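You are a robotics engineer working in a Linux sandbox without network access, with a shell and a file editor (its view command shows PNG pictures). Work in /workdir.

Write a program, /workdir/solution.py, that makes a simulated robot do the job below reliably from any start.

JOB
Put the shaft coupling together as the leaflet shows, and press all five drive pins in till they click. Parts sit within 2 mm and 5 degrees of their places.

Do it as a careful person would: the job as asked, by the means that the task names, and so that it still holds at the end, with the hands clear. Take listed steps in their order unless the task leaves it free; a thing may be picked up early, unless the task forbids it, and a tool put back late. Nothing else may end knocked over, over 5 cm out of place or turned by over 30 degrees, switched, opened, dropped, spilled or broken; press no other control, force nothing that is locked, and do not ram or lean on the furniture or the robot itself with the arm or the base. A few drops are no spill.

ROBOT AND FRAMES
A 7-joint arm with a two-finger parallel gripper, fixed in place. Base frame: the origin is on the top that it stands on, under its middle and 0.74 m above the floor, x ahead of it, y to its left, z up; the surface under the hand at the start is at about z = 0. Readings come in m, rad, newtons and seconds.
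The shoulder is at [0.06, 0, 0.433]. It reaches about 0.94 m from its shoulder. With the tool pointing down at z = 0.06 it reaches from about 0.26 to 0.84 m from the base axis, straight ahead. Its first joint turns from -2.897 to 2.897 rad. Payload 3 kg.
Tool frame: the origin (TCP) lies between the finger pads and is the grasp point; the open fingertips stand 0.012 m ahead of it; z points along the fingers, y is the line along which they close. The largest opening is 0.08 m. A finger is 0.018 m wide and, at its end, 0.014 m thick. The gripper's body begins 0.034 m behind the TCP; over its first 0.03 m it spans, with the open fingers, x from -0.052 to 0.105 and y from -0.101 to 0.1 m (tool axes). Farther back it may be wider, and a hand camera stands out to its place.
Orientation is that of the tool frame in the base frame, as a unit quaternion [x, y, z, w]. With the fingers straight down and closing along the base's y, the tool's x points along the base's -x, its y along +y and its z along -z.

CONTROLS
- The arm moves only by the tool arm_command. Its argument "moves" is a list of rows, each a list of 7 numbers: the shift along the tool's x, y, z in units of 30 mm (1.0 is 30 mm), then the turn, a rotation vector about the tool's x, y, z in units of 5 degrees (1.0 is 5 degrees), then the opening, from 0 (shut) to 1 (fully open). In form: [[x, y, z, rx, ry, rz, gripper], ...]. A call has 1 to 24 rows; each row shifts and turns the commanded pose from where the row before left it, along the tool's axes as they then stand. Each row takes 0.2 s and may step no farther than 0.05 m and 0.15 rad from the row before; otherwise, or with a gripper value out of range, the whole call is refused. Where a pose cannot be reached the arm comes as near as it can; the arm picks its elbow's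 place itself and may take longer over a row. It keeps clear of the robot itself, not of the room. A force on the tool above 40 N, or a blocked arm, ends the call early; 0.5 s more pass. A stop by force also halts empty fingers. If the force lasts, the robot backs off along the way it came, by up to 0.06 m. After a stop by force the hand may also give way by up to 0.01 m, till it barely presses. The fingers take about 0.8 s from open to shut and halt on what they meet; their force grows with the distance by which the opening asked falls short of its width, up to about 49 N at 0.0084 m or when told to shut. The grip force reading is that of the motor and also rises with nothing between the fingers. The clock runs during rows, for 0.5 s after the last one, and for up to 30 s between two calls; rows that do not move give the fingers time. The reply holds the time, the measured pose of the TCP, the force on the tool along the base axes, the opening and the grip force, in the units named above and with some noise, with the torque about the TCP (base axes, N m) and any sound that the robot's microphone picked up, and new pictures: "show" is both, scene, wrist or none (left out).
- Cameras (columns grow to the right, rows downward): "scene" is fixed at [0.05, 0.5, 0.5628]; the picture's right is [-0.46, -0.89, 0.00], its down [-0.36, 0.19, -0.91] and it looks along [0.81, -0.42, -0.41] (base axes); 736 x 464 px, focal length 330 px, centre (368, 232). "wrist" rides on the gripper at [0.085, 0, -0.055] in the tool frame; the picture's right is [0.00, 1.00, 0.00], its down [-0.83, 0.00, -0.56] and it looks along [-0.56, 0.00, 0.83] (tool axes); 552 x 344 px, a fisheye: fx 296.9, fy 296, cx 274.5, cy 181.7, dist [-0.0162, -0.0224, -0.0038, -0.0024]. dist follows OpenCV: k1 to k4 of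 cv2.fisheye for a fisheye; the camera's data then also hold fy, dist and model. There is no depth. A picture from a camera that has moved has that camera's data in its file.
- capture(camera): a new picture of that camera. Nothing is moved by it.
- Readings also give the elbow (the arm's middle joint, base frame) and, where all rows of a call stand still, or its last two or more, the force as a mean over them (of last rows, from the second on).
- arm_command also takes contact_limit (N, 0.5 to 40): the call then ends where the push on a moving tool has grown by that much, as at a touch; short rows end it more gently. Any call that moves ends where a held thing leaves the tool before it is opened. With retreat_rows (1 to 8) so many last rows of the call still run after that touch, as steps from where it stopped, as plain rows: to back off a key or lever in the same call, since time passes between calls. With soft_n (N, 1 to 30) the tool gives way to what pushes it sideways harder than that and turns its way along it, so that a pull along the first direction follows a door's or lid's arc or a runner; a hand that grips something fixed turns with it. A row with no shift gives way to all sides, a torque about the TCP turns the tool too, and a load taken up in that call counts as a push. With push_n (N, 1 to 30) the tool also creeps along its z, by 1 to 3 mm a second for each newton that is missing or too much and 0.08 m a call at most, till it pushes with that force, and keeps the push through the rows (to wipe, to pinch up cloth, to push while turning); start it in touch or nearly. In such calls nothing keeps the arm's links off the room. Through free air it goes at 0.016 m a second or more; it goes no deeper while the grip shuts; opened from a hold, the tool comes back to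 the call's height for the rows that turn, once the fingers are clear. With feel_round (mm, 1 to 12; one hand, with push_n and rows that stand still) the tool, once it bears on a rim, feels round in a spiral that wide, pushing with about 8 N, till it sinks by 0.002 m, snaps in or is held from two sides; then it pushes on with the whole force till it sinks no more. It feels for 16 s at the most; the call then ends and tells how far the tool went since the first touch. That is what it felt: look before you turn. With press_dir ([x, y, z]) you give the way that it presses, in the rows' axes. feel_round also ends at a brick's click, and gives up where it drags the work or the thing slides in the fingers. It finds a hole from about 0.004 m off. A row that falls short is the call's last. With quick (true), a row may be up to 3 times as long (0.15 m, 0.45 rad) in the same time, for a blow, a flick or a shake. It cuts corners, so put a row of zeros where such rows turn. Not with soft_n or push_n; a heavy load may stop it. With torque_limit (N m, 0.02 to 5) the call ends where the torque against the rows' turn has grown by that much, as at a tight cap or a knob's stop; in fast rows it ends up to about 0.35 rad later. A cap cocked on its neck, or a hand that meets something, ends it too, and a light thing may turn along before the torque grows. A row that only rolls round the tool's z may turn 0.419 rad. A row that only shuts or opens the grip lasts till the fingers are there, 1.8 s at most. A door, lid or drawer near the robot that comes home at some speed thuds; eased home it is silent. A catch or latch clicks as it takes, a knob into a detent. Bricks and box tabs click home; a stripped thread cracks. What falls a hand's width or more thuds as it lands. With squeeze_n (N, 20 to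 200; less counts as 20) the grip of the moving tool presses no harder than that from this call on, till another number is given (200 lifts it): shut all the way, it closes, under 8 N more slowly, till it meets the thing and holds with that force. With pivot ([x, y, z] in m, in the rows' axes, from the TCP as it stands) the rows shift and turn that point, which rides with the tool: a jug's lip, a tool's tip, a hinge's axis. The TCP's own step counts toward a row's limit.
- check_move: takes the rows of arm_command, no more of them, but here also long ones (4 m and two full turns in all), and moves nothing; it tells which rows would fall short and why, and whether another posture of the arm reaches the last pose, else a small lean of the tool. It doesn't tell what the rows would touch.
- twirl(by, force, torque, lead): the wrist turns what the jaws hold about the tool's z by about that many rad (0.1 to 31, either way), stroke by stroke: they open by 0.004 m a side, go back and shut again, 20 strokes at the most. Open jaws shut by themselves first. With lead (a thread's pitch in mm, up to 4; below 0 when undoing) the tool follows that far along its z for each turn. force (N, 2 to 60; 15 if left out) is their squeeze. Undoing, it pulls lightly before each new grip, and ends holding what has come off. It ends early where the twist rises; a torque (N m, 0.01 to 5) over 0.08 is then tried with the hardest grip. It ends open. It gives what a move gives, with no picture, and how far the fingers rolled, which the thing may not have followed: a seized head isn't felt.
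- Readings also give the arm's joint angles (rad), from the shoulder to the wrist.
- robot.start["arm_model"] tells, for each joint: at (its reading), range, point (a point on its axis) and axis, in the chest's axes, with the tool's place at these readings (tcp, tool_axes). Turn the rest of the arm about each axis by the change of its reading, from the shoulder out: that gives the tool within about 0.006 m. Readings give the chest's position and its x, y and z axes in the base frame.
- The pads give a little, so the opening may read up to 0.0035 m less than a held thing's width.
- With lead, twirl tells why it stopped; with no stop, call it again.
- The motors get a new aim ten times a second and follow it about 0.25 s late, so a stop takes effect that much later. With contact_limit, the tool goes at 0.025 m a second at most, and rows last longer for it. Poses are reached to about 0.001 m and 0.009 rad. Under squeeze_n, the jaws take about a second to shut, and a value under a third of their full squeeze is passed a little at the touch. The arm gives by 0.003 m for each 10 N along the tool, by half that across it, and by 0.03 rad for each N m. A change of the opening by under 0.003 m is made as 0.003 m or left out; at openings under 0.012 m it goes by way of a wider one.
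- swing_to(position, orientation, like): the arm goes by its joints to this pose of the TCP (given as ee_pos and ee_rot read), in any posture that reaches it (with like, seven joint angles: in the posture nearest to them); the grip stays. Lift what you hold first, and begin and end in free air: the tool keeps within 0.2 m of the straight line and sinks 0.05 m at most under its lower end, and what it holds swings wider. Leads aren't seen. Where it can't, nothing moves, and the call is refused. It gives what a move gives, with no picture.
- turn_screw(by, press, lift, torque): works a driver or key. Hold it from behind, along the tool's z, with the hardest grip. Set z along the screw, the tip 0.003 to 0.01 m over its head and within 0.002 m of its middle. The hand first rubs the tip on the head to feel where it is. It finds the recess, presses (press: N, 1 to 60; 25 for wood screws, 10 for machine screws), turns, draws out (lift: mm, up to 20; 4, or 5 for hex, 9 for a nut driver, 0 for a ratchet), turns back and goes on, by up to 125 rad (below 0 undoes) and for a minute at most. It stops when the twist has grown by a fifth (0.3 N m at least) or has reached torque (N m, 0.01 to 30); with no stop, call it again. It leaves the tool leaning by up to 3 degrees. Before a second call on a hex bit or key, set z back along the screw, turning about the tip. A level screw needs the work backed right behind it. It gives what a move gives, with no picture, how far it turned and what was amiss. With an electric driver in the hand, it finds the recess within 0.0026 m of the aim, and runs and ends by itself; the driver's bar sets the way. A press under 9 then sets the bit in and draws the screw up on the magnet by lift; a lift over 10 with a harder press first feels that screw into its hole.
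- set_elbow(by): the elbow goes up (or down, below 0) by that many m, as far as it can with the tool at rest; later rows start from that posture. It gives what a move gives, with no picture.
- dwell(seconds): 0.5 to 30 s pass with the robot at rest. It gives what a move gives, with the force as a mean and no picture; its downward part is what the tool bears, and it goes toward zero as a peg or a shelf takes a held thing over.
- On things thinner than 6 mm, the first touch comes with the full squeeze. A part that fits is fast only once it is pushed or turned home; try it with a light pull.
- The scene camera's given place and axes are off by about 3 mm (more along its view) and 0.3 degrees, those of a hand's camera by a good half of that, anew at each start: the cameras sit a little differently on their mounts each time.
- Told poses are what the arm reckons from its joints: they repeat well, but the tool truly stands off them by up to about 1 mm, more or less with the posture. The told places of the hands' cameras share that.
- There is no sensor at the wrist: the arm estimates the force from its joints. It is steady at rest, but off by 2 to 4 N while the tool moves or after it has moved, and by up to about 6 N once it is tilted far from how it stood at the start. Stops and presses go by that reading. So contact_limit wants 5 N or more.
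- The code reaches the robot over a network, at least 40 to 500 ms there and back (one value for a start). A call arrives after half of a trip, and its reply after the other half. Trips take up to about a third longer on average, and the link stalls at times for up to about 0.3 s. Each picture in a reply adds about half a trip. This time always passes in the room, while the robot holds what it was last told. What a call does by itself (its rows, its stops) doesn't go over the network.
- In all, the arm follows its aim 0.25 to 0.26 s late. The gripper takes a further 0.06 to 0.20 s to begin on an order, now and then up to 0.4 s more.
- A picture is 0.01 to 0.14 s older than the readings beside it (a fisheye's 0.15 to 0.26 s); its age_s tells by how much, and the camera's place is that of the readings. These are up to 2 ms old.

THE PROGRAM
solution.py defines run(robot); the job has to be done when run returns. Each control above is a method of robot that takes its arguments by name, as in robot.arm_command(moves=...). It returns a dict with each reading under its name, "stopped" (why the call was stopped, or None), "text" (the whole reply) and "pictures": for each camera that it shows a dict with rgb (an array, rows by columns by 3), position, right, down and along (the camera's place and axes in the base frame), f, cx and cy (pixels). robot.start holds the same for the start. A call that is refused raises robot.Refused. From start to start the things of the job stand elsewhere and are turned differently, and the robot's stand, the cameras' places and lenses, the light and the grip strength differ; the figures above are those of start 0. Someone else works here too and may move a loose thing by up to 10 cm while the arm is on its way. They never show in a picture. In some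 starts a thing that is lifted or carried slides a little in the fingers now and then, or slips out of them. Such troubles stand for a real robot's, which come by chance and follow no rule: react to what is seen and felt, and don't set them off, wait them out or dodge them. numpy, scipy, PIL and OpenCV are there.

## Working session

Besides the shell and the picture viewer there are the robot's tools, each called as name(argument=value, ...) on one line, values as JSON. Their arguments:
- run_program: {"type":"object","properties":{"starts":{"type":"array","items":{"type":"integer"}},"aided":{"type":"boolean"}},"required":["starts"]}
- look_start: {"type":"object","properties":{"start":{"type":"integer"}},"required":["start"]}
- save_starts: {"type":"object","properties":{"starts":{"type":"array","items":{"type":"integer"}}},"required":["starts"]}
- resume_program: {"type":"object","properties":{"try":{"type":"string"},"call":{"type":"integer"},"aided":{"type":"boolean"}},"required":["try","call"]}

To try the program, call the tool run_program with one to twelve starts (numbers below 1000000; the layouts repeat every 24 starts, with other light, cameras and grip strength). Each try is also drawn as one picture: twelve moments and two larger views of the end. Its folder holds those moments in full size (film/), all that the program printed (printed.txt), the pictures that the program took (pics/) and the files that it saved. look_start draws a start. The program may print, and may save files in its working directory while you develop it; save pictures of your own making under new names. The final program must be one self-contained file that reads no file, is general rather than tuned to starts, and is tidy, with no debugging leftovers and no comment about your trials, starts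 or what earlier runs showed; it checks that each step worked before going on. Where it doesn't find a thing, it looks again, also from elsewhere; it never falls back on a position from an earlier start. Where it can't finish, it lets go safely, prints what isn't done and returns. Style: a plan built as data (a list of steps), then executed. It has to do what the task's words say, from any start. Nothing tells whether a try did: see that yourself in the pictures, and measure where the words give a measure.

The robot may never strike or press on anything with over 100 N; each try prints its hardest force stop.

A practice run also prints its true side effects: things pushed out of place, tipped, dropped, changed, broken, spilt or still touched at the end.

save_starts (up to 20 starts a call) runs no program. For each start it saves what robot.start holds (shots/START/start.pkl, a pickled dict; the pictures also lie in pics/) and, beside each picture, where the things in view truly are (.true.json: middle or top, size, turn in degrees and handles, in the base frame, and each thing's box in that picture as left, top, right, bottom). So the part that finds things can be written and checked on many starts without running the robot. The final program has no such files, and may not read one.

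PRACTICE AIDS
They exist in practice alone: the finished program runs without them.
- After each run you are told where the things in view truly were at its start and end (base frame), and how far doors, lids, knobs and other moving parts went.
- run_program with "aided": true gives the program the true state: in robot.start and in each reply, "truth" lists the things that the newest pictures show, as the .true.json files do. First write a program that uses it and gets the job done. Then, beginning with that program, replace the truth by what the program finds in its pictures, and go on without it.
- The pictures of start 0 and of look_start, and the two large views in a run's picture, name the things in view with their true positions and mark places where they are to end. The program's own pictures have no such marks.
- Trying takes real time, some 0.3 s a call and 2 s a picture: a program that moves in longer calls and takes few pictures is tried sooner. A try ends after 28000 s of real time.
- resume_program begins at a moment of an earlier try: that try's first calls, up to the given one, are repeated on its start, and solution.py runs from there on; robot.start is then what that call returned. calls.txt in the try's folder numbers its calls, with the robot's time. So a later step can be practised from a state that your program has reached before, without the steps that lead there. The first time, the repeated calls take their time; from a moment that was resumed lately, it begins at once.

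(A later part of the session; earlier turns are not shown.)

```bash
cd /workdir; sed -n 330,662p src/70_job.py
```

```text
        """Pick the thing up; False if things turn out to lie otherwise, which calls for a new plan."""
        thing, grip = transfer.thing, transfer.grip
        self.arm.set_jaws(grip.opening)
        self.hover(transfer.pick)
        view = self.view()
        self.locate(thing, view)
        work = thing.pose @ grip.pose
        for other in self.bench.but(thing):
            if other.slot is None and distance_to(other.shape, apply(inverse(other.pose), [work[:3, 3]]))[0] < 0.05:
                with suppress(Setback):
                    self.bench.relocate(other, self.fit_level(other, [view], 0.004, 2 * DEG))
        distance, angle = gap(work, transfer.pick.work)
        room = self.bench.room(work, finger_spheres(grip.opening), thing)[0]
        if distance > 0.005 or angle > 8 * DEG or room < -0.0015:
            return False
        self.lower(work, (max(transfer.pick.lift, 0.02), 0.005, 0.0))
        self.require_reached(transfer.pick, work, 0.003)
        miss = inverse(work) @ self.arm.tool
        self.arm.set_jaws(0.0)
        self.held, self.grip = thing, replace(grip, pose=grip.pose @ shift(miss[0, 3], 0, miss[2, 3]))
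        thing.slot, thing.done, thing.floor = None, False, 0.0
        self.require_held()
        self.withdraw(transfer.pick.lift)
        return True

    def draw_out(self, thing):
        """Have a close look at a thing that can't be lifted where it is, and drag it into the open if that is so."""
        self.locate(thing, self.look_down_on(thing, 1)[0])
        if self.planner.awkwardness(thing) < np.inf:
            return
        stance, hold, opening = self.planner.drag(thing)
        self.arm.set_jaws(opening)
        self.hover(stance)
        self.lower(stance.work, (0.02, 0.005, 0.0))
        self.arm.move(hold, stride=0.004, contact_limit=TOUCH_N)
        if gap(self.arm.tool, hold)[0] > 0.004:
            self.planner.barred.append(stance.work)
        self.arm.set_jaws(0.0)
        in_hand = inverse(self.arm.tool) @ thing.pose
        self.arm.move(stance.work, stride=0.004, contact_limit=NUDGE_N)
        thing.pose = self.arm.tool @ in_hand
        self.arm.set_jaws(opening)
        if thing.on_its_head:   # a finger pushes it over
            self.arm.glide(shift(z=0.025) @ self.arm.tool, stride=0.008)
            self.arm.move(self.arm.tool @ shift(y=opening / 2 + 0.012), stride=0.004, contact_limit=TOUCH_N)
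            thing.pose = spot(*self.arm.tool[:2, 3], heading(-hold[:3, 1])) @ laid_down(thing.kind)
        self.withdraw(stance.lift)

    def under_flange(self, thing):
        x, y, z = thing.middle - self.steel.pose[:3, 3]
        return np.hypot(x, y) < 0.06 and z < 0.02

    def uncover(self, kind):
        """Look under the flange for a part of this kind, and push the coupling off it; False if none shows there."""
        views = self.look_down_on(self.steel, 1)
        self.bench.relocate(self.top, self.fit_level(self.top, views, 0.012, 8 * DEG))
        known = [thing for thing in self.bench.things if not self.under_flange(thing) or thing.kind != kind]
        pose = find_under_flange(kind, views + self.look_under(), self.steel, known)
        if pose is None:
            return False
        self.bench.things = known + [Thing(kind, pose)]
        stance, end, step = self.planner.shove(self.steel, self.bench.things[-1])
        self.arm.set_jaws(SHOVE_OPENING)
        self.hover(stance)
        self.lower(stance.work, (stance.lift, 0.0))
        stuck = self.arm.move(end, stride=0.003, contact_limit=SHOVE_N)
        self.bench.relocate(self.steel, step @ self.steel.pose)
        self.arm.glide(shift(*-0.3 * step[:3, 3]) @ self.arm.tool, stride=0.004)
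        self.withdraw(stance.lift)
        if stuck:
            raise Setback("the coupling doesn't slide")
        self.bench.relocate(self.top, self.fit_half(self.top, self.look_down_on(self.steel, 1)))
        return True

    def insert(self, work, way_in, lift, offsets):
        """Lead the held part into its slot, trying beside the aim if it lands on the rim."""
        self.lower(work, [lift])
        for offset in apply(turn(2, heading(work[:3, 1])), offsets):
            aim = shift(*offset) @ work
            self.arm.glide(shift(z=way_in + 0.006) @ aim, stride=0.005)
            self.lower(aim, [way_in + 0.0025])
            self.arm.move(aim, stride=0.0015, contact_limit=INSERT_N)
            self.require_held()
            if self.arm.tool[2, 3] - aim[2, 3] < HANDLING[self.held.kind].short:
                return True
            self.arm.glide(shift(z=0.004) @ self.arm.tool, stride=0.004)
        self.arm.glide(shift(z=lift) @ work)
        return False

    def mate(self, stance, slot, spin):
        """Measure both the held part and its host, and bring them together."""
        aside = HANDLING[self.held.kind].aside
        for look, offsets in enumerate(PROBES):
            if aside or look:
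                self.arm.glide(hovering(stance.work, stance.lift, aside))
            view = self.view()
            self.require_held()
            self.measure_grip(view)
            self.bench.relocate(slot.host, self.fit_level(slot.host, [view], 0.007, 4 * DEG))
            if self.insert(release_pose(slot, spin, self.grip), entry(slot, self.grip), stance.lift, offsets):
                return
        raise Setback(f"the {self.held.kind} doesn't go in")

    def place(self, stance, slot, spin):
        self.hover(stance)
        if slot.host is None:
            self.lower(stance.work, [stance.lift])
            self.arm.move(shift(z=0.0007) @ stance.work, stride=0.002, contact_limit=INSERT_N)
            self.require_held()
        else:
            self.mate(stance, slot, spin)
        self.arm.set_jaws(self.grip.width + 0.010)
        self.held.pose, self.held.slot = slot.pose @ spin, slot if slot.host else None
        self.held = None
        self.withdraw(stance.lift)

    def bear_down(self, work, force):
        """Push with a growing force, which is then kept up, till the work pose is reached; False if it isn't."""
        clicks, push = self.arm.clicks, 0.0
        for _ in range(45):
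            push = self.arm.sink(np.clip((force - push) * 0.00015, -0.001, 0.003))
            clicked = self.arm.clicks > clicks
            arrived = self.arm.tool[2, 3] - work[2, 3] < (0.004 if clicked else 0.002)
            if push is None or arrived and push > force * (0.4 if clicked else 0.7):
                break
        return arrived

    def push_down(self, thing, seat, force):
        """Push a thing down with the shut fingertips; returns whether it got to its seat."""
        self.arm.set_jaws(0.0)
        top, lift = shift(*seat[:3, 3] + thing.shape.length * UP), thing.pose[2, 3] - seat[2, 3] + 0.008
        rated = [(stance.cost + 3 * abs(tilt), stance) for tilt in np.array([0, 12, -12, 25, -22, 35]) * DEG
                 for stance in self.planner.stances(
                     top @ SPINS @ pointing(tilt) @ shift(0.009 * np.sign(tilt), 0, -0.012), lift, 0.0, thing)]
        if not rated:
            raise Setback(f"no way to reach the top of the {thing.kind}")
        stance = min(rated, key=lambda pair: pair[0] + 0.05 * np.abs(pair[1].joints - self.arm.joints).sum())[1]
        self.hover(stance)
        host = self.fit_level(thing.host, [self.view()], 0.004, 3 * DEG)
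        work = shift(*(host - thing.host.pose)[:2, 3]) @ stance.work
        self.bench.relocate(thing.host, host)
        for _ in range(3):
            self.lower(work, (lift, lift - 0.004))
            seated = self.bear_down(work, force)
            self.arm.glide(shift(z=lift) @ self.arm.tool, stride=0.008)
            if seated:
                thing.pose = shift(z=seat[2, 3] - thing.slot.pose[2, 3]) @ thing.slot.pose
                break
        else:
            self.planner.barred.append(stance.work)
        self.arm.glide(stance.hover)
        return seated

    # --- Steps -------------------------------------------------------------------------------

    def open_slots(self, kind):
        if kind == "bush":
            slots = [Slot(shift(x, y, POCKET_FLOOR), self.steel, hole, STEEL_TOP - POCKET_FLOOR)
                     for hole, (x, y) in enumerate(BOLT_CIRCLE)]
        elif kind == "pin":
            slots = [Slot(shift(x, y, PIN_LOOSE), self.top, hole, FLANGE - PIN_LOOSE, HUB_LIFT)
                     for hole, (x, y) in enumerate(BOLT_CIRCLE)]
        else:
            slots = [Slot(shift(z=STEEL_TOP - SPIGOT if kind == "plug" else COLLAR_TOP), self.steel, 0, SPIGOT)]
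        taken = [thing.slot.hole for thing in self.bench.all(kind) if thing.done]
        return [slot for slot in slots if slot.hole not in taken]

    def hardest_first(self, slots):
        """Pin holes in the order of filling: those that a leaning hand reaches well stay free the longest."""
        pin = Thing("pin", laid_down("pin"))
        rated = self.planner.places(pin, standing_grips(pin)[0][1], slots)
        return sorted(slots, key=lambda slot: -min((s.cost for s, at, _ in rated if at is slot), default=np.inf))

    def make_room(self):
        """Move away the pins that would be hard to get at beside the finished coupling."""
        later = Planner(self.bench.plus(Thing("alloy", self.open_slots("alloy")[0].pose)), self.arm)
        for pin in self.bench.all("pin"):
            for _ in range(3):
                awkward = later.awkwardness(pin) if gap(pin.pose, self.steel.pose)[0] < 0.25 else 0.0
                if awkward < 3.5 or awkward < self.planner.awkwardness(pin) + 1.0:
                    break
                transfer = self.planner.transfer([pin], self.planner.stopovers(pin, lying=True))
                if transfer is not None and self.pick(transfer):
                    self.place(transfer.place, transfer.slot, transfer.spin)

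    def seat(self, kind, count):
        """Bring parts of this kind into their places until so many are there."""
        for _ in range(10):
            waiting = [thing for thing in self.bench.all(kind) if not thing.done]
            if len(self.bench.all(kind)) - len(waiting) >= count:
                return
            if kind in ("bush", "pin") and all(map(self.under_flange, waiting)) and self.uncover(kind):
                continue
            if not waiting:
                raise Setback(f"no {kind} in sight")
            goals, halfway = self.open_slots(kind), []
            if kind == "pin":
                waiting = [pin for pin in waiting if pin.slot] or waiting
                goal, *halfway = self.hardest_first(goals)
                goals = [goal]
            if kind == "alloy":
                views = self.look_down_on(waiting[0], 2 if waiting[0].floor else 1)
                waiting[0].pose = self.fit_half(waiting[0], views)
                self.turn_to_keyway(waiting[0], views)
            transfer = self.planner.next_transfer(waiting, goals, halfway)
            if transfer is None:
                if self.planner.awkwardness(waiting[0]) < np.inf or waiting[0].slot:
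                    raise Setback(f"no way to take a {kind} to its place")
                self.draw_out(waiting[0])
            elif self.pick(transfer):
                self.place(transfer.place, transfer.slot, transfer.spin)
                if transfer.slot in goals:
                    self.check_seat(transfer.thing, self.view())
        raise Setback(f"the {kind} doesn't get to its place")

    def check_seat(self, thing, view):
        """Count the thing as done if it sits as it should, or a push gets it there; else it will be set again."""
        seat, pose = thing.pose, self.fit_seated(thing, view)
        if thing.kind == "alloy":
            yaw = heading(pose[:3, 0])
            thing.done = gap(pose, seat)[0] < 0.002 and abs(wrap(yaw - thing.yaw)) < 1.2 * DEG
            thing.pose = spot(*pose[:2, 3], yaw, seat[2, 3]) if thing.done else pose
        elif thing.kind != "pin" and pose[2, 3] - seat[2, 3] > 0.003:
            thing.pose = pose
            thing.done = self.push_down(thing, seat, NUDGE_N)
        else:
            thing.done = True

    def press(self, count):
        """Press pins home until so many have clicked."""
        while len(self.pressed) < count:
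            self.seat("pin", len(self.pressed) + 1)
            pin = next(pin for pin in self.bench.all("pin") if pin.done and pin not in self.pressed)
            if not self.push_down(pin, shift(z=PIN_HOME - PIN_LOOSE) @ pin.slot.pose, PRESS_N):
                raise Setback("the pin doesn't click home")
            self.pressed.append(pin)

    def move_clear(self):
        self.look_down_on(self.steel, 1)
        self.arm.glide(shift(z=0.08) @ self.arm.tool)

    # --- When a step fails -------------------------------------------------------------------

    def let_go(self):
        """Get the hand off the work, and set down whatever it holds on a free spot."""
        if self.held is not None and not self.holding():
            self.arm.set_jaws(self.grip.opening)
            self.held = None
        thing = self.held
        self.arm.move(shift(z=0.03) @ self.arm.tool, stride=0.008)
        if thing is not None:
            thing.pose = self.arm.tool @ inverse(self.grip.pose)
            upright, lying = np.eye(4), laid_down(thing.kind)
            for rest in {"alloy": [upright], "pin": [lying, TOPPLING]}.get(thing.kind, [upright, lying]):
                options = self.planner.places(thing, self.grip, self.planner.bench_slots(thing, rest))
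                if options:
                    self.place(*options[0])
                    return
            raise Setback(f"no place to set the {thing.kind} down")

    def take_stock(self, kind, views):
        """See afresh which of the open slots for a kind hold a part."""
        self.bench.things = [thing for thing in self.bench.things if thing.kind != kind or thing.done]
        stock = []
        for slot in self.open_slots(kind):
            thing = Thing(kind, slot.pose, slot)
            for view in views if all(shows_top(thing, view) for view in views) else []:
                with suppress(Setback):
                    self.fit_seated(thing, view, LIKELY)
                    stock.append(thing)
                    break
        self.bench.things += stock
        return stock

    def recover(self):
        """Put down what is held, and find out anew where everything is."""
        self.let_go()
        self.survey()
        views, due = self.look_down_on(self.steel, 2), self.due
        hidden = any(gap(alloy.pose, self.steel.pose)[0] < 0.125 and not alloy.done for alloy in self.bench.all("alloy"))
        if not hidden:
            self.bench.relocate(self.top, self.fit_half(self.top, views))
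        stock = self.take_stock(due, views)
        self.read_map()
        for stand in [self.top] + self.bench.all("block"):
            self.search_on_top_of(stand, due)
        for thing in stock if due in ("bush", "plug") else []:
            self.check_seat(thing, views[-1])


@dataclass
class Step:
    words: str
    action: callable
    arguments: tuple = ()


PLAN = [
    Step("map the bench", Job.survey),
    Step("measure the steel half and its keyway", Job.study_steel),
    Step("move away pins that the coupling would hem in", Job.make_room),
    *[Step(f"put bush {n} into a pocket", Job.seat, ("bush", n)) for n in range(1, 6)],
    Step("put the plug into the bore", Job.seat, ("plug", 1)),
    Step("put the alloy half on, keyway over keyway", Job.seat, ("alloy", 1)),
    *[step for n in range(1, 6) for step in (Step(f"set pin {n} into its hole", Job.seat, ("pin", n)),
                                             Step(f"press pin {n} till it clicks", Job.press, (n,)))],
    Step("move clear", Job.move_clear),
]
ATTEMPTS = 9


def carry_out(job, step):
    for attempt in range(ATTEMPTS):
        try:
            if attempt:
                job.recover()
            step.action(job, *step.arguments)
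            return True
        except Setback as setback:
            print(f"{step.words}: {setback}")
    return False


def run(robot):
    job = Job(robot)
    for index, step in enumerate(PLAN):
        if not carry_out(job, step):
            with suppress(Setback):
                job.let_go()
                job.arm.glide(shift(z=0.08) @ job.arm.tool)
            print("Not done: " + "; ".join(step.words for step in PLAN[index:]))
            return
    print("The coupling is assembled and all five pins have clicked.")
```

```bash
cd /workdir; cat src/50_arm.py; sed -n 1,243p src/10_shapes.py
```

```text
# ---------------------------------------------------------------------------------------------
# The arm
# ---------------------------------------------------------------------------------------------

FULL_OPENING = 0.08
JOINT_MARGINS = np.array([0.12, 0.04, 0.12, 0.12, 0.12, 0.12, 0.12])     # the farthest reach takes all of the second


def pointing(tilt):
    """The tool pointing down with its camera towards +x, then leaning so that the camera rises by tilt."""
    return turn(0, np.pi) @ turn(1, tilt)


def finger_drop(tilt):
    """How far the lowest corner of a finger is below the TCP."""
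    return 0.012 * np.cos(tilt) + 0.009 * np.abs(np.sin(tilt))


def gap(pose, other):
    """Distance and angle between poses."""
    cosine = ((pose[..., :3, :3] * other[..., :3, :3]).sum((-1, -2)) - 1) / 2
    return np.linalg.norm(pose[..., :3, 3] - other[..., :3, 3], axis=-1), np.arccos(np.clip(cosine, -1, 1))


class Kinematics:
    """Forward and inverse kinematics for stacks of postures."""

    def __init__(self, start):
        model, chest, origin = start["arm_model"], np.array(start["chest axes"]), np.array(start["chest position"])
        self.zero, self.limits = np.array(model["at"]), np.array(model["range"])
        self.points, axes = np.array(model["point"]) @ chest + origin, np.array(model["axis"]) @ chest
        self.axes = axes / np.linalg.norm(axes, axis=1, keepdims=True)
        self.tool = shift(*(np.array(model["tcp"]) @ chest + origin))
        self.tool[:3, :3] = Rotation.from_matrix((np.array(model["tool_axes"]) @ chest).T).as_matrix()

    def forward(self, joints):
        """Tool poses, and for each joint a point on its axis and the axis."""
        turned, moved = np.tile(np.eye(3), (len(joints), 1, 1)), np.zeros((len(joints), 3))
        points, axes = [], []
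        for point, axis, angle in zip(self.points, self.axes, (joints - self.zero).T):
            points.append(turned @ point + moved)
            axes.append(turned @ axis)
            cross, angle = np.cross(np.eye(3), axis), angle[:, None, None]
            turned = turned @ (np.eye(3) + np.sin(angle) * cross + (1 - np.cos(angle)) * (cross @ cross))
            moved = points[-1] - turned @ point
        motion = shift(*moved.T)
        motion[:, :3, :3] = turned
        return motion @ self.tool, np.stack(points, 1), np.stack(axes, 1)

    def slack(self, joints):
        return np.minimum(joints - self.limits[:, 0], self.limits[:, 1] - joints)

    def solve(self, goals, joints, relax=0):
        """Postures near the given ones that reach the goals, and whether they do.

        For the first relax rounds the elbow is drawn upright and the joints away from their limits.
        """
        for index in range(relax + 10):
            tools, points, axes = self.forward(joints)
            spin = Rotation.from_matrix(goals[:, :3, :3] @ np.swapaxes(tools[:, :3, :3], 1, 2)).as_rotvec()
            error = np.hstack([goals[:, :3, 3] - tools[:, :3, 3], 0.3 * spin])
            columns = np.concatenate([np.cross(axes, tools[:, None, :3, 3] - points), 0.3 * axes], -1)
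            jacobian, wish = np.swapaxes(columns, 1, 2), np.zeros_like(joints)
            if index < relax:
                wish = np.sign(self.limits.mean(1) - joints) * np.maximum(0.45 - self.slack(joints), 0)
                wish[:, 2] -= 0.4 * joints[:, 2]
            rest = error[..., None] - jacobian @ wish[..., None]
            step = wish + (columns @ np.linalg.solve(jacobian @ columns + 3e-4 * np.eye(6), rest))[..., 0]
            step *= 0.4 / np.maximum(np.abs(step).max(1, keepdims=True), 0.4)
            joints = np.clip(joints + step, self.limits[:, 0] + JOINT_MARGINS, self.limits[:, 1] - JOINT_MARGINS)
        return joints, np.linalg.norm(error, axis=1) < 5e-4

    def guesses(self, goals):
        """A few postures per goal to start solving from, which differ in the roll of the forearm."""
        joints = np.tile([0.0, 0.4, 0.0, 1.9, 0.0, 0.9, 0.0], (len(goals), 5, 1))
        joints[..., 0] = heading(goals[:, :3, 3] - 0.2 * goals[:, :3, 2] - self.points[0])[:, None]
        joints[..., 4] = [0.0, -1.1, 1.1, -2.2, 2.2]
        joints, goals = joints.reshape(-1, 7), np.repeat(goals, 5, 0)
        left = inverse(self.forward(joints)[0]) @ goals
        roll, middle = np.arctan2(left[:, 1, 0] - left[:, 0, 1], left[:, 0, 0] + left[:, 1, 1]), self.limits[6].mean()
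        joints[:, 6] = middle + wrap(roll * np.sign(self.axes[6] @ self.tool[:3, 2]) - middle)
        return joints, goals


class Arm:
    """The robot's controls, in terms of tool poses."""

    def __init__(self, robot):
        self.robot, self.reading = robot, robot.start
        self.jaws, self.clicks = min(self.opening / FULL_OPENING, 1.0), 0

    @property
    def tool(self):
        pose = shift(*self.reading["ee_pos"])
        pose[:3, :3] = Rotation.from_quat(self.reading["ee_rot"]).as_matrix()
        return pose

    @property
    def joints(self):
        return np.array(self.reading["joint angles"])

    @property
    def opening(self):
        return self.reading["opening"]

    def call(self, control, **arguments):
        """Use a control; returns why it stopped early, if it did."""
        try:
            self.reading = getattr(self.robot, control)(**arguments)
        except self.robot.Refused as refusal:
            raise Refusal(f"{control} was refused: {refusal}") from None
        self.clicks += any("heard" in line and "snap" in line for line in self.reading["text"].splitlines())
        return self.reading["stopped"]

    def rows(self, goal, stride):
        """Rows along the straight line from the measured pose to the goal."""
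        change = inverse(self.tool) @ goal
        spin = Rotation.from_matrix(change[:3, :3]).as_rotvec()
        count = int(max(np.linalg.norm(change[:3, 3]) / stride, np.linalg.norm(spin) / 0.1)) + 1
        steps = Rotation.from_rotvec(-np.outer(np.arange(count), spin) / count).apply(change[:3, 3] / count)
        return [[*(step / 0.03).tolist(), *(spin / count / (5 * DEG)).tolist(), self.jaws] for step in steps]

    def move(self, goal, stride=0.015, **options):
        """Go straight to the goal; returns why it stopped early, if it did."""
        rows = self.rows(goal, stride)
        for first in range(0, len(rows), 24):
            if self.call("arm_command", moves=rows[first:first + 24], **options):
                break
        return self.reading["stopped"]

    def glide(self, goal, **options):
        """Go straight to the goal through what should be free air."""
        if self.move(goal, **options):
            raise Setback(f"the arm was stopped: {self.reading['stopped']}")

    def swing(self, goal, joints):
        position, orientation = goal[:3, 3].tolist(), Rotation.from_matrix(goal[:3, :3]).as_quat().tolist()
        if self.call("swing_to", position=position, orientation=orientation, like=joints.tolist()):
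            raise Setback(f"the arm was stopped: {self.reading['stopped']}")

    def rest(self, rows=1, **options):
        self.call("arm_command", moves=[[0.0] * 6 + [self.jaws]] * rows, **options)

    def sink(self, depth):
        """Aim lower than before, which pushes harder on what is in the way; returns the push, None after a stop."""
        row = [*(-self.tool[2, :3] * depth / 2 / 0.03).tolist(), 0.0, 0.0, 0.0, self.jaws]
        stopped = self.call("arm_command", moves=[row] * 2 + [[0.0] * 6 + [self.jaws]] * 2)
        return None if stopped else self.reading["ft_force"][2]

    def set_jaws(self, opening):
        if abs(opening - self.jaws * FULL_OPENING) > 0.001:
            self.jaws = opening / FULL_OPENING
            self.rest(3)

    def picture(self):
        self.rest(show="wrist")
        return self.reading["pictures"]["wrist"]
"""Assembles the pin-and-bush shaft coupling in the order of its leaflet.

The wrist camera maps the bench and then measures every part, and the hole it goes into, by
fitting the part's outline to the edges in a close picture. A small planner chooses grips and arm
postures that keep clear of everything on the map. Pins lie flat, so they are picked with the hand
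leaning one way and set into a hole with it leaning the other way. Units: metres, radians, newtons.
"""
from contextlib import suppress
from dataclasses import dataclass, field, replace
from itertools import product

import cv2
import numpy as np
from scipy.spatial.distance import cdist
from scipy.spatial.transform import Rotation

DEG = np.pi / 180
UP = np.array([0.0, 0.0, 1.0])


class Setback(Exception):
    """A step didn't work out; it may be tried again after a new look."""


class Refusal(Setback):
    """The robot wouldn't take a call, and nothing moved."""


class Impasse(Setback):
    """There is no way to a posture from where the arm is."""


# ---------------------------------------------------------------------------------------------
# Poses (4 x 4 matrices, or stacks of them)
# ---------------------------------------------------------------------------------------------

def shift(x=0.0, y=0.0, z=0.0):
    x, y, z = np.broadcast_arrays(x, y, z)
    pose = np.tile(np.eye(4), x.shape + (1, 1))
    pose[..., :3, 3] = np.stack([x, y, z], -1)
    return pose


def turn(axis, angle):
    """Rotation about the x (0), y (1) or z (2) axis."""
    angle = np.asarray(angle, float)
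    pose = np.tile(np.eye(4), angle.shape + (1, 1))
    i, j = (axis + 1) % 3, (axis + 2) % 3
    pose[..., i, i] = pose[..., j, j] = np.cos(angle)
    pose[..., j, i], pose[..., i, j] = np.sin(angle), -np.sin(angle)
    return pose


def spot(x, y, yaw, z=0.0):
    return shift(x, y, z) @ turn(2, yaw)


def apply(pose, points):
    return np.asarray(points) @ np.swapaxes(pose[..., :3, :3], -1, -2) + pose[..., None, :3, 3]


def inverse(pose):
    return np.linalg.inv(pose)


def nudge(pose, change, about):
    """The pose, turned about a point by change[3:] and then shifted by change[:3]."""
    motion = np.eye(4)
    motion[:3, :3] = Rotation.from_rotvec(change[3:]).as_matrix()
    motion[:3, 3] = about + change[:3] - motion[:3, :3] @ about
    return motion @ pose


def heading(vector):
    return np.arctan2(vector[..., 1], vector[..., 0])


def wrap(angle, period=2 * np.pi):
    return (angle + period / 2) % period - period / 2


def ring(radius, z, count, phase=0.0, centre=(0.0, 0.0)):
    angle = phase + np.arange(count) * 2 * np.pi / count
    return np.stack([centre[0] + radius * np.cos(angle), centre[1] + radius * np.sin(angle),
                     np.full(count, z)], -1)


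def lattice(xs, ys, zs):
    return np.array(list(product(xs, ys, zs)), float)


# ---------------------------------------------------------------------------------------------
# Shapes. A part's origin is the middle of its lower end (a pin's tip) and z runs along its axis.
# The x axis of a coupling half points at its keyway.
# ---------------------------------------------------------------------------------------------

@dataclass
class Shape:
    drums: list = field(default_factory=list)   # stacked cylinders: (radius, from z, to z, chamfers)
    boxes: list = field(default_factory=list)   # (low corner, high corner)
    holes: list = field(default_factory=list)   # mouths: (x, y, z, radius, +1 facing up or -1 down)
    sink: float = 0.0                           # how far below its mouth a hole's edge shows
    slope: float = 0.0                          # of the axis, when the part lies on the bench
    lying_z: float = 0.0                        # height of the origin then

    @property
    def length(self):
        return self.drums[-1][2] if self.drums else self.boxes[0][1][2]

    def skin(self, count=16):
        """Points that span the shape."""
        rings = [ring(r, z, count) for r, z0, z1, _ in self.drums for z in (z0, z1)]
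        return np.vstack(rings + [lattice(*np.linspace(low, high, 5).T) for low, high in self.boxes])


BOLT_CIRCLE = ring(0.040, 0.0, 5)[:, :2]
BLOCK_HOLES = np.stack([np.arange(-2, 3) * 0.052, np.zeros(5)], -1)
STEEL_TOP, POCKET_FLOOR, COLLAR_TOP, SPIGOT, BLOCK_TOP = 0.046, 0.030, 0.050, 0.018, 0.026
FLANGE, HUB_TOP = 0.012, 0.0382     # of the alloy half
LEAFLET_HALF_WIDTH, LEAFLET_HEIGHT, LEAFLET_RUN, LEAFLET_DEPTH = 0.21, 0.265, 0.150, 0.193

SHAPES = {
    "steel": Shape(drums=[(0.030, 0.0, 0.0265, (0.0, 0.0)), (0.056, 0.0265, STEEL_TOP, (0.0003, 0.0003))], sink=0.0008,
                   holes=[(0, 0, STEEL_TOP, 0.0142, 1)] + [(x, y, STEEL_TOP, 0.01145, 1) for x, y in BOLT_CIRCLE]),
    "alloy": Shape(drums=[(0.056, 0.0, FLANGE, (0.0007, 0.0007)), (0.0231, FLANGE, HUB_TOP, (0.0, 0.0007))],
                   holes=[(0, 0, HUB_TOP, 0.0141, 1)] + [(x, y, FLANGE, 0.0062, 1) for x, y in BOLT_CIRCLE],
                   sink=0.0004),
    "plug": Shape(drums=[(0.014, 0.0, 0.018, (0.0013, 0.0)), (0.0208, 0.018, 0.022, (0.0003, 0.0003)),
                         (0.014, 0.022, 0.040, (0.0, 0.0013))], slope=0.38, lying_z=0.0125),
    "bush": Shape(drums=[(0.0109, 0.0, 0.0201, (0.0013, 0.0013))], sink=0.0011, lying_z=0.011,
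                  holes=[(0, 0, 0.0201, 0.0061, 1), (0, 0, 0.0, 0.0061, -1)]),
    "pin": Shape(drums=[(0.0058, 0.0, 0.032, (0.0016, 0.0)), (0.0087, 0.032, 0.043, (0.0004, 0.0007))],
                 slope=0.098, lying_z=0.0057),
    "block": Shape(boxes=[((-0.136, -0.032, 0.0), (0.136, 0.032, BLOCK_TOP))],
                   holes=[(x, y, BLOCK_TOP, 0.0065, 1) for x, y in BLOCK_HOLES]),
}
STAND = Shape(boxes=[((-0.19, -0.145, 0.068), (0.152, 0.222, 0.10))])
LEAFLET_SKIN = np.array([[x, y * LEAFLET_HALF_WIDTH, z] for y in np.linspace(-1, 1, 9) for x, z in
                         [(0, 0), (LEAFLET_RUN / 2, LEAFLET_HEIGHT / 2), (LEAFLET_RUN, LEAFLET_HEIGHT),
                          (LEAFLET_DEPTH, 0)]])


def laid_down(kind):
    """Pose of a lying part in the frame of its spot: its middle over the origin, its top end towards +x."""
    shape = SHAPES[kind]
    return shift(-shape.length / 2 * np.cos(shape.slope), 0, shape.lying_z) @ turn(1, np.pi / 2 - shape.slope)


@dataclass(eq=False)
class Thing:
    kind: str
    pose: np.ndarray
    slot: "Slot" = None     # what it sits in; None if it is loose
    done: bool = False
    floor: float = 0.0      # height of what it has fallen on

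    @property
    def host(self):
        return self.slot.host if self.slot else None

    @property
    def shape(self):
        return SHAPES[self.kind]

    @property
    def middle(self):
        return self.pose[:3, 3] + self.pose[:3, 2] * self.shape.length / 2

    @property
    def lying(self):
        return self.kind != "alloy" and abs(self.pose[2, 2]) < 0.7

    @property
    def leaning(self):
        return self.lying and abs(self.pose[2, 2] - np.sin(self.shape.slope)) > 0.1

    @property
    def on_its_head(self):
        return self.pose[2, 2] <= -0.7

    @property
    def yaw(self):
        return heading(self.pose[:3, 2 if self.lying else 0])

    def rests(self):
        """Poses in which it may have come to rest about here; it may lean into a hole, a pin also on a neighbour."""
        here, rise = shift(*self.middle[:2], self.floor), -0.012 if self.floor else 0.020
        yaws = np.arange(0, {"bush": 180, "alloy": 0}.get(self.kind, 360), 20) * DEG
        leans = np.array([0, -25, 25] if self.floor or self.kind == "pin" else [0]) * DEG
        lying = [here @ spot(0, 0, yaw, rise * abs(lean)) @ turn(1, lean) @ laid_down(self.kind)
                 for yaw, lean in product(yaws, leans)]
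        upright = shift(z=self.shape.length) @ turn(0, np.pi) if self.kind == "pin" else turn(2, self.yaw)
        return lying + [here @ upright]


def shadowed(shape, eye, points, grow):
    """Which points the shape hides from the eye (all in the shape's frame)."""
    rays = points - eye
    rays = np.where(np.abs(rays) < 1e-9, 1e-9, rays)
    hidden = np.zeros(len(points), bool)
    for radius, z0, z1, chamfers in shape.drums:
        slim = grow - (max(chamfers) if grow < 0 else 0)
        a, b = (rays[:, :2] ** 2).sum(1), rays[:, :2] @ eye[:2]
        root = b * b - a * (eye[:2] @ eye[:2] - (radius + slim) ** 2)
        span = np.sqrt(np.maximum(root, 0))
        ends = np.sort(np.stack([z0 - grow - eye[2], z1 + grow - eye[2]])[:, None] / rays[:, 2], 0)
        enter, leave = np.maximum((-b - span) / a, ends[0]), np.minimum((-b + span) / a, ends[1])
        hidden |= (root > 0) & (np.maximum(enter, 0) < np.minimum(leave, 1))
    for low, high in shape.boxes:
        ends = np.sort(np.stack([np.array(low) - grow - eye, np.array(high) + grow - eye])[:, None] / rays, 0)
        hidden |= np.maximum(ends[0].max(1), 0) < np.minimum(ends[1].min(1), 1)
    return hidden


def outline(shape, eye):
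    """Points and tangents of the silhouette and the holes' mouths, seen from the eye (shape's frame)."""
    points, tangents = [], []

    def add_rim(radius, z, centre, wanted):
        count = int(np.clip(radius * 4000, 28, 120))
        rim, outward = ring(radius, z, count, centre=centre), ring(1.0, 0.0, count)
        keep = wanted(((eye - rim) * outward).sum(1), eye[2] - z)
        points.append(rim[keep])
        tangents.append(np.cross(UP, outward[keep]))

    for radius, z0, z1, chamfers in shape.drums:
        for z, sign, chamfer in ((z0, -1, chamfers[0]), (z1, 1, chamfers[1])):
            if chamfer:
                add_rim(radius - chamfer, z, (0, 0), lambda out, up: sign * up * (out + sign * up) < 0)
                add_rim(radius, z - sign * chamfer, (0, 0), lambda out, up: out * (out + sign * up) < 0)
        distance = np.hypot(*eye[:2])
        if distance > radius * 1.3:
            heights = np.arange(z0 + 0.002, z1 - 0.0015, 0.0015)
            for angle in heading(eye) + np.array([-1, 1]) * np.arccos(radius / distance):
                points.append(lattice([radius * np.cos(angle)], [radius * np.sin(angle)], heights).reshape(-1, 3))
                tangents.append(np.tile(UP, (len(heights), 1)))
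    outer = sum(map(len, points))
    for x, y, z, radius, facing in shape.holes:
        add_rim(radius, z, (x, y), lambda out, up: np.full(len(out), facing * up > 0.012))
    points, tangents = np.vstack(points), np.vstack(tangents)
    seen = ~shadowed(shape, eye, points, -0.0002)
    points[outer:, 2] -= np.copysign(shape.sink, eye[2])
    return points[seen], tangents[seen]
```

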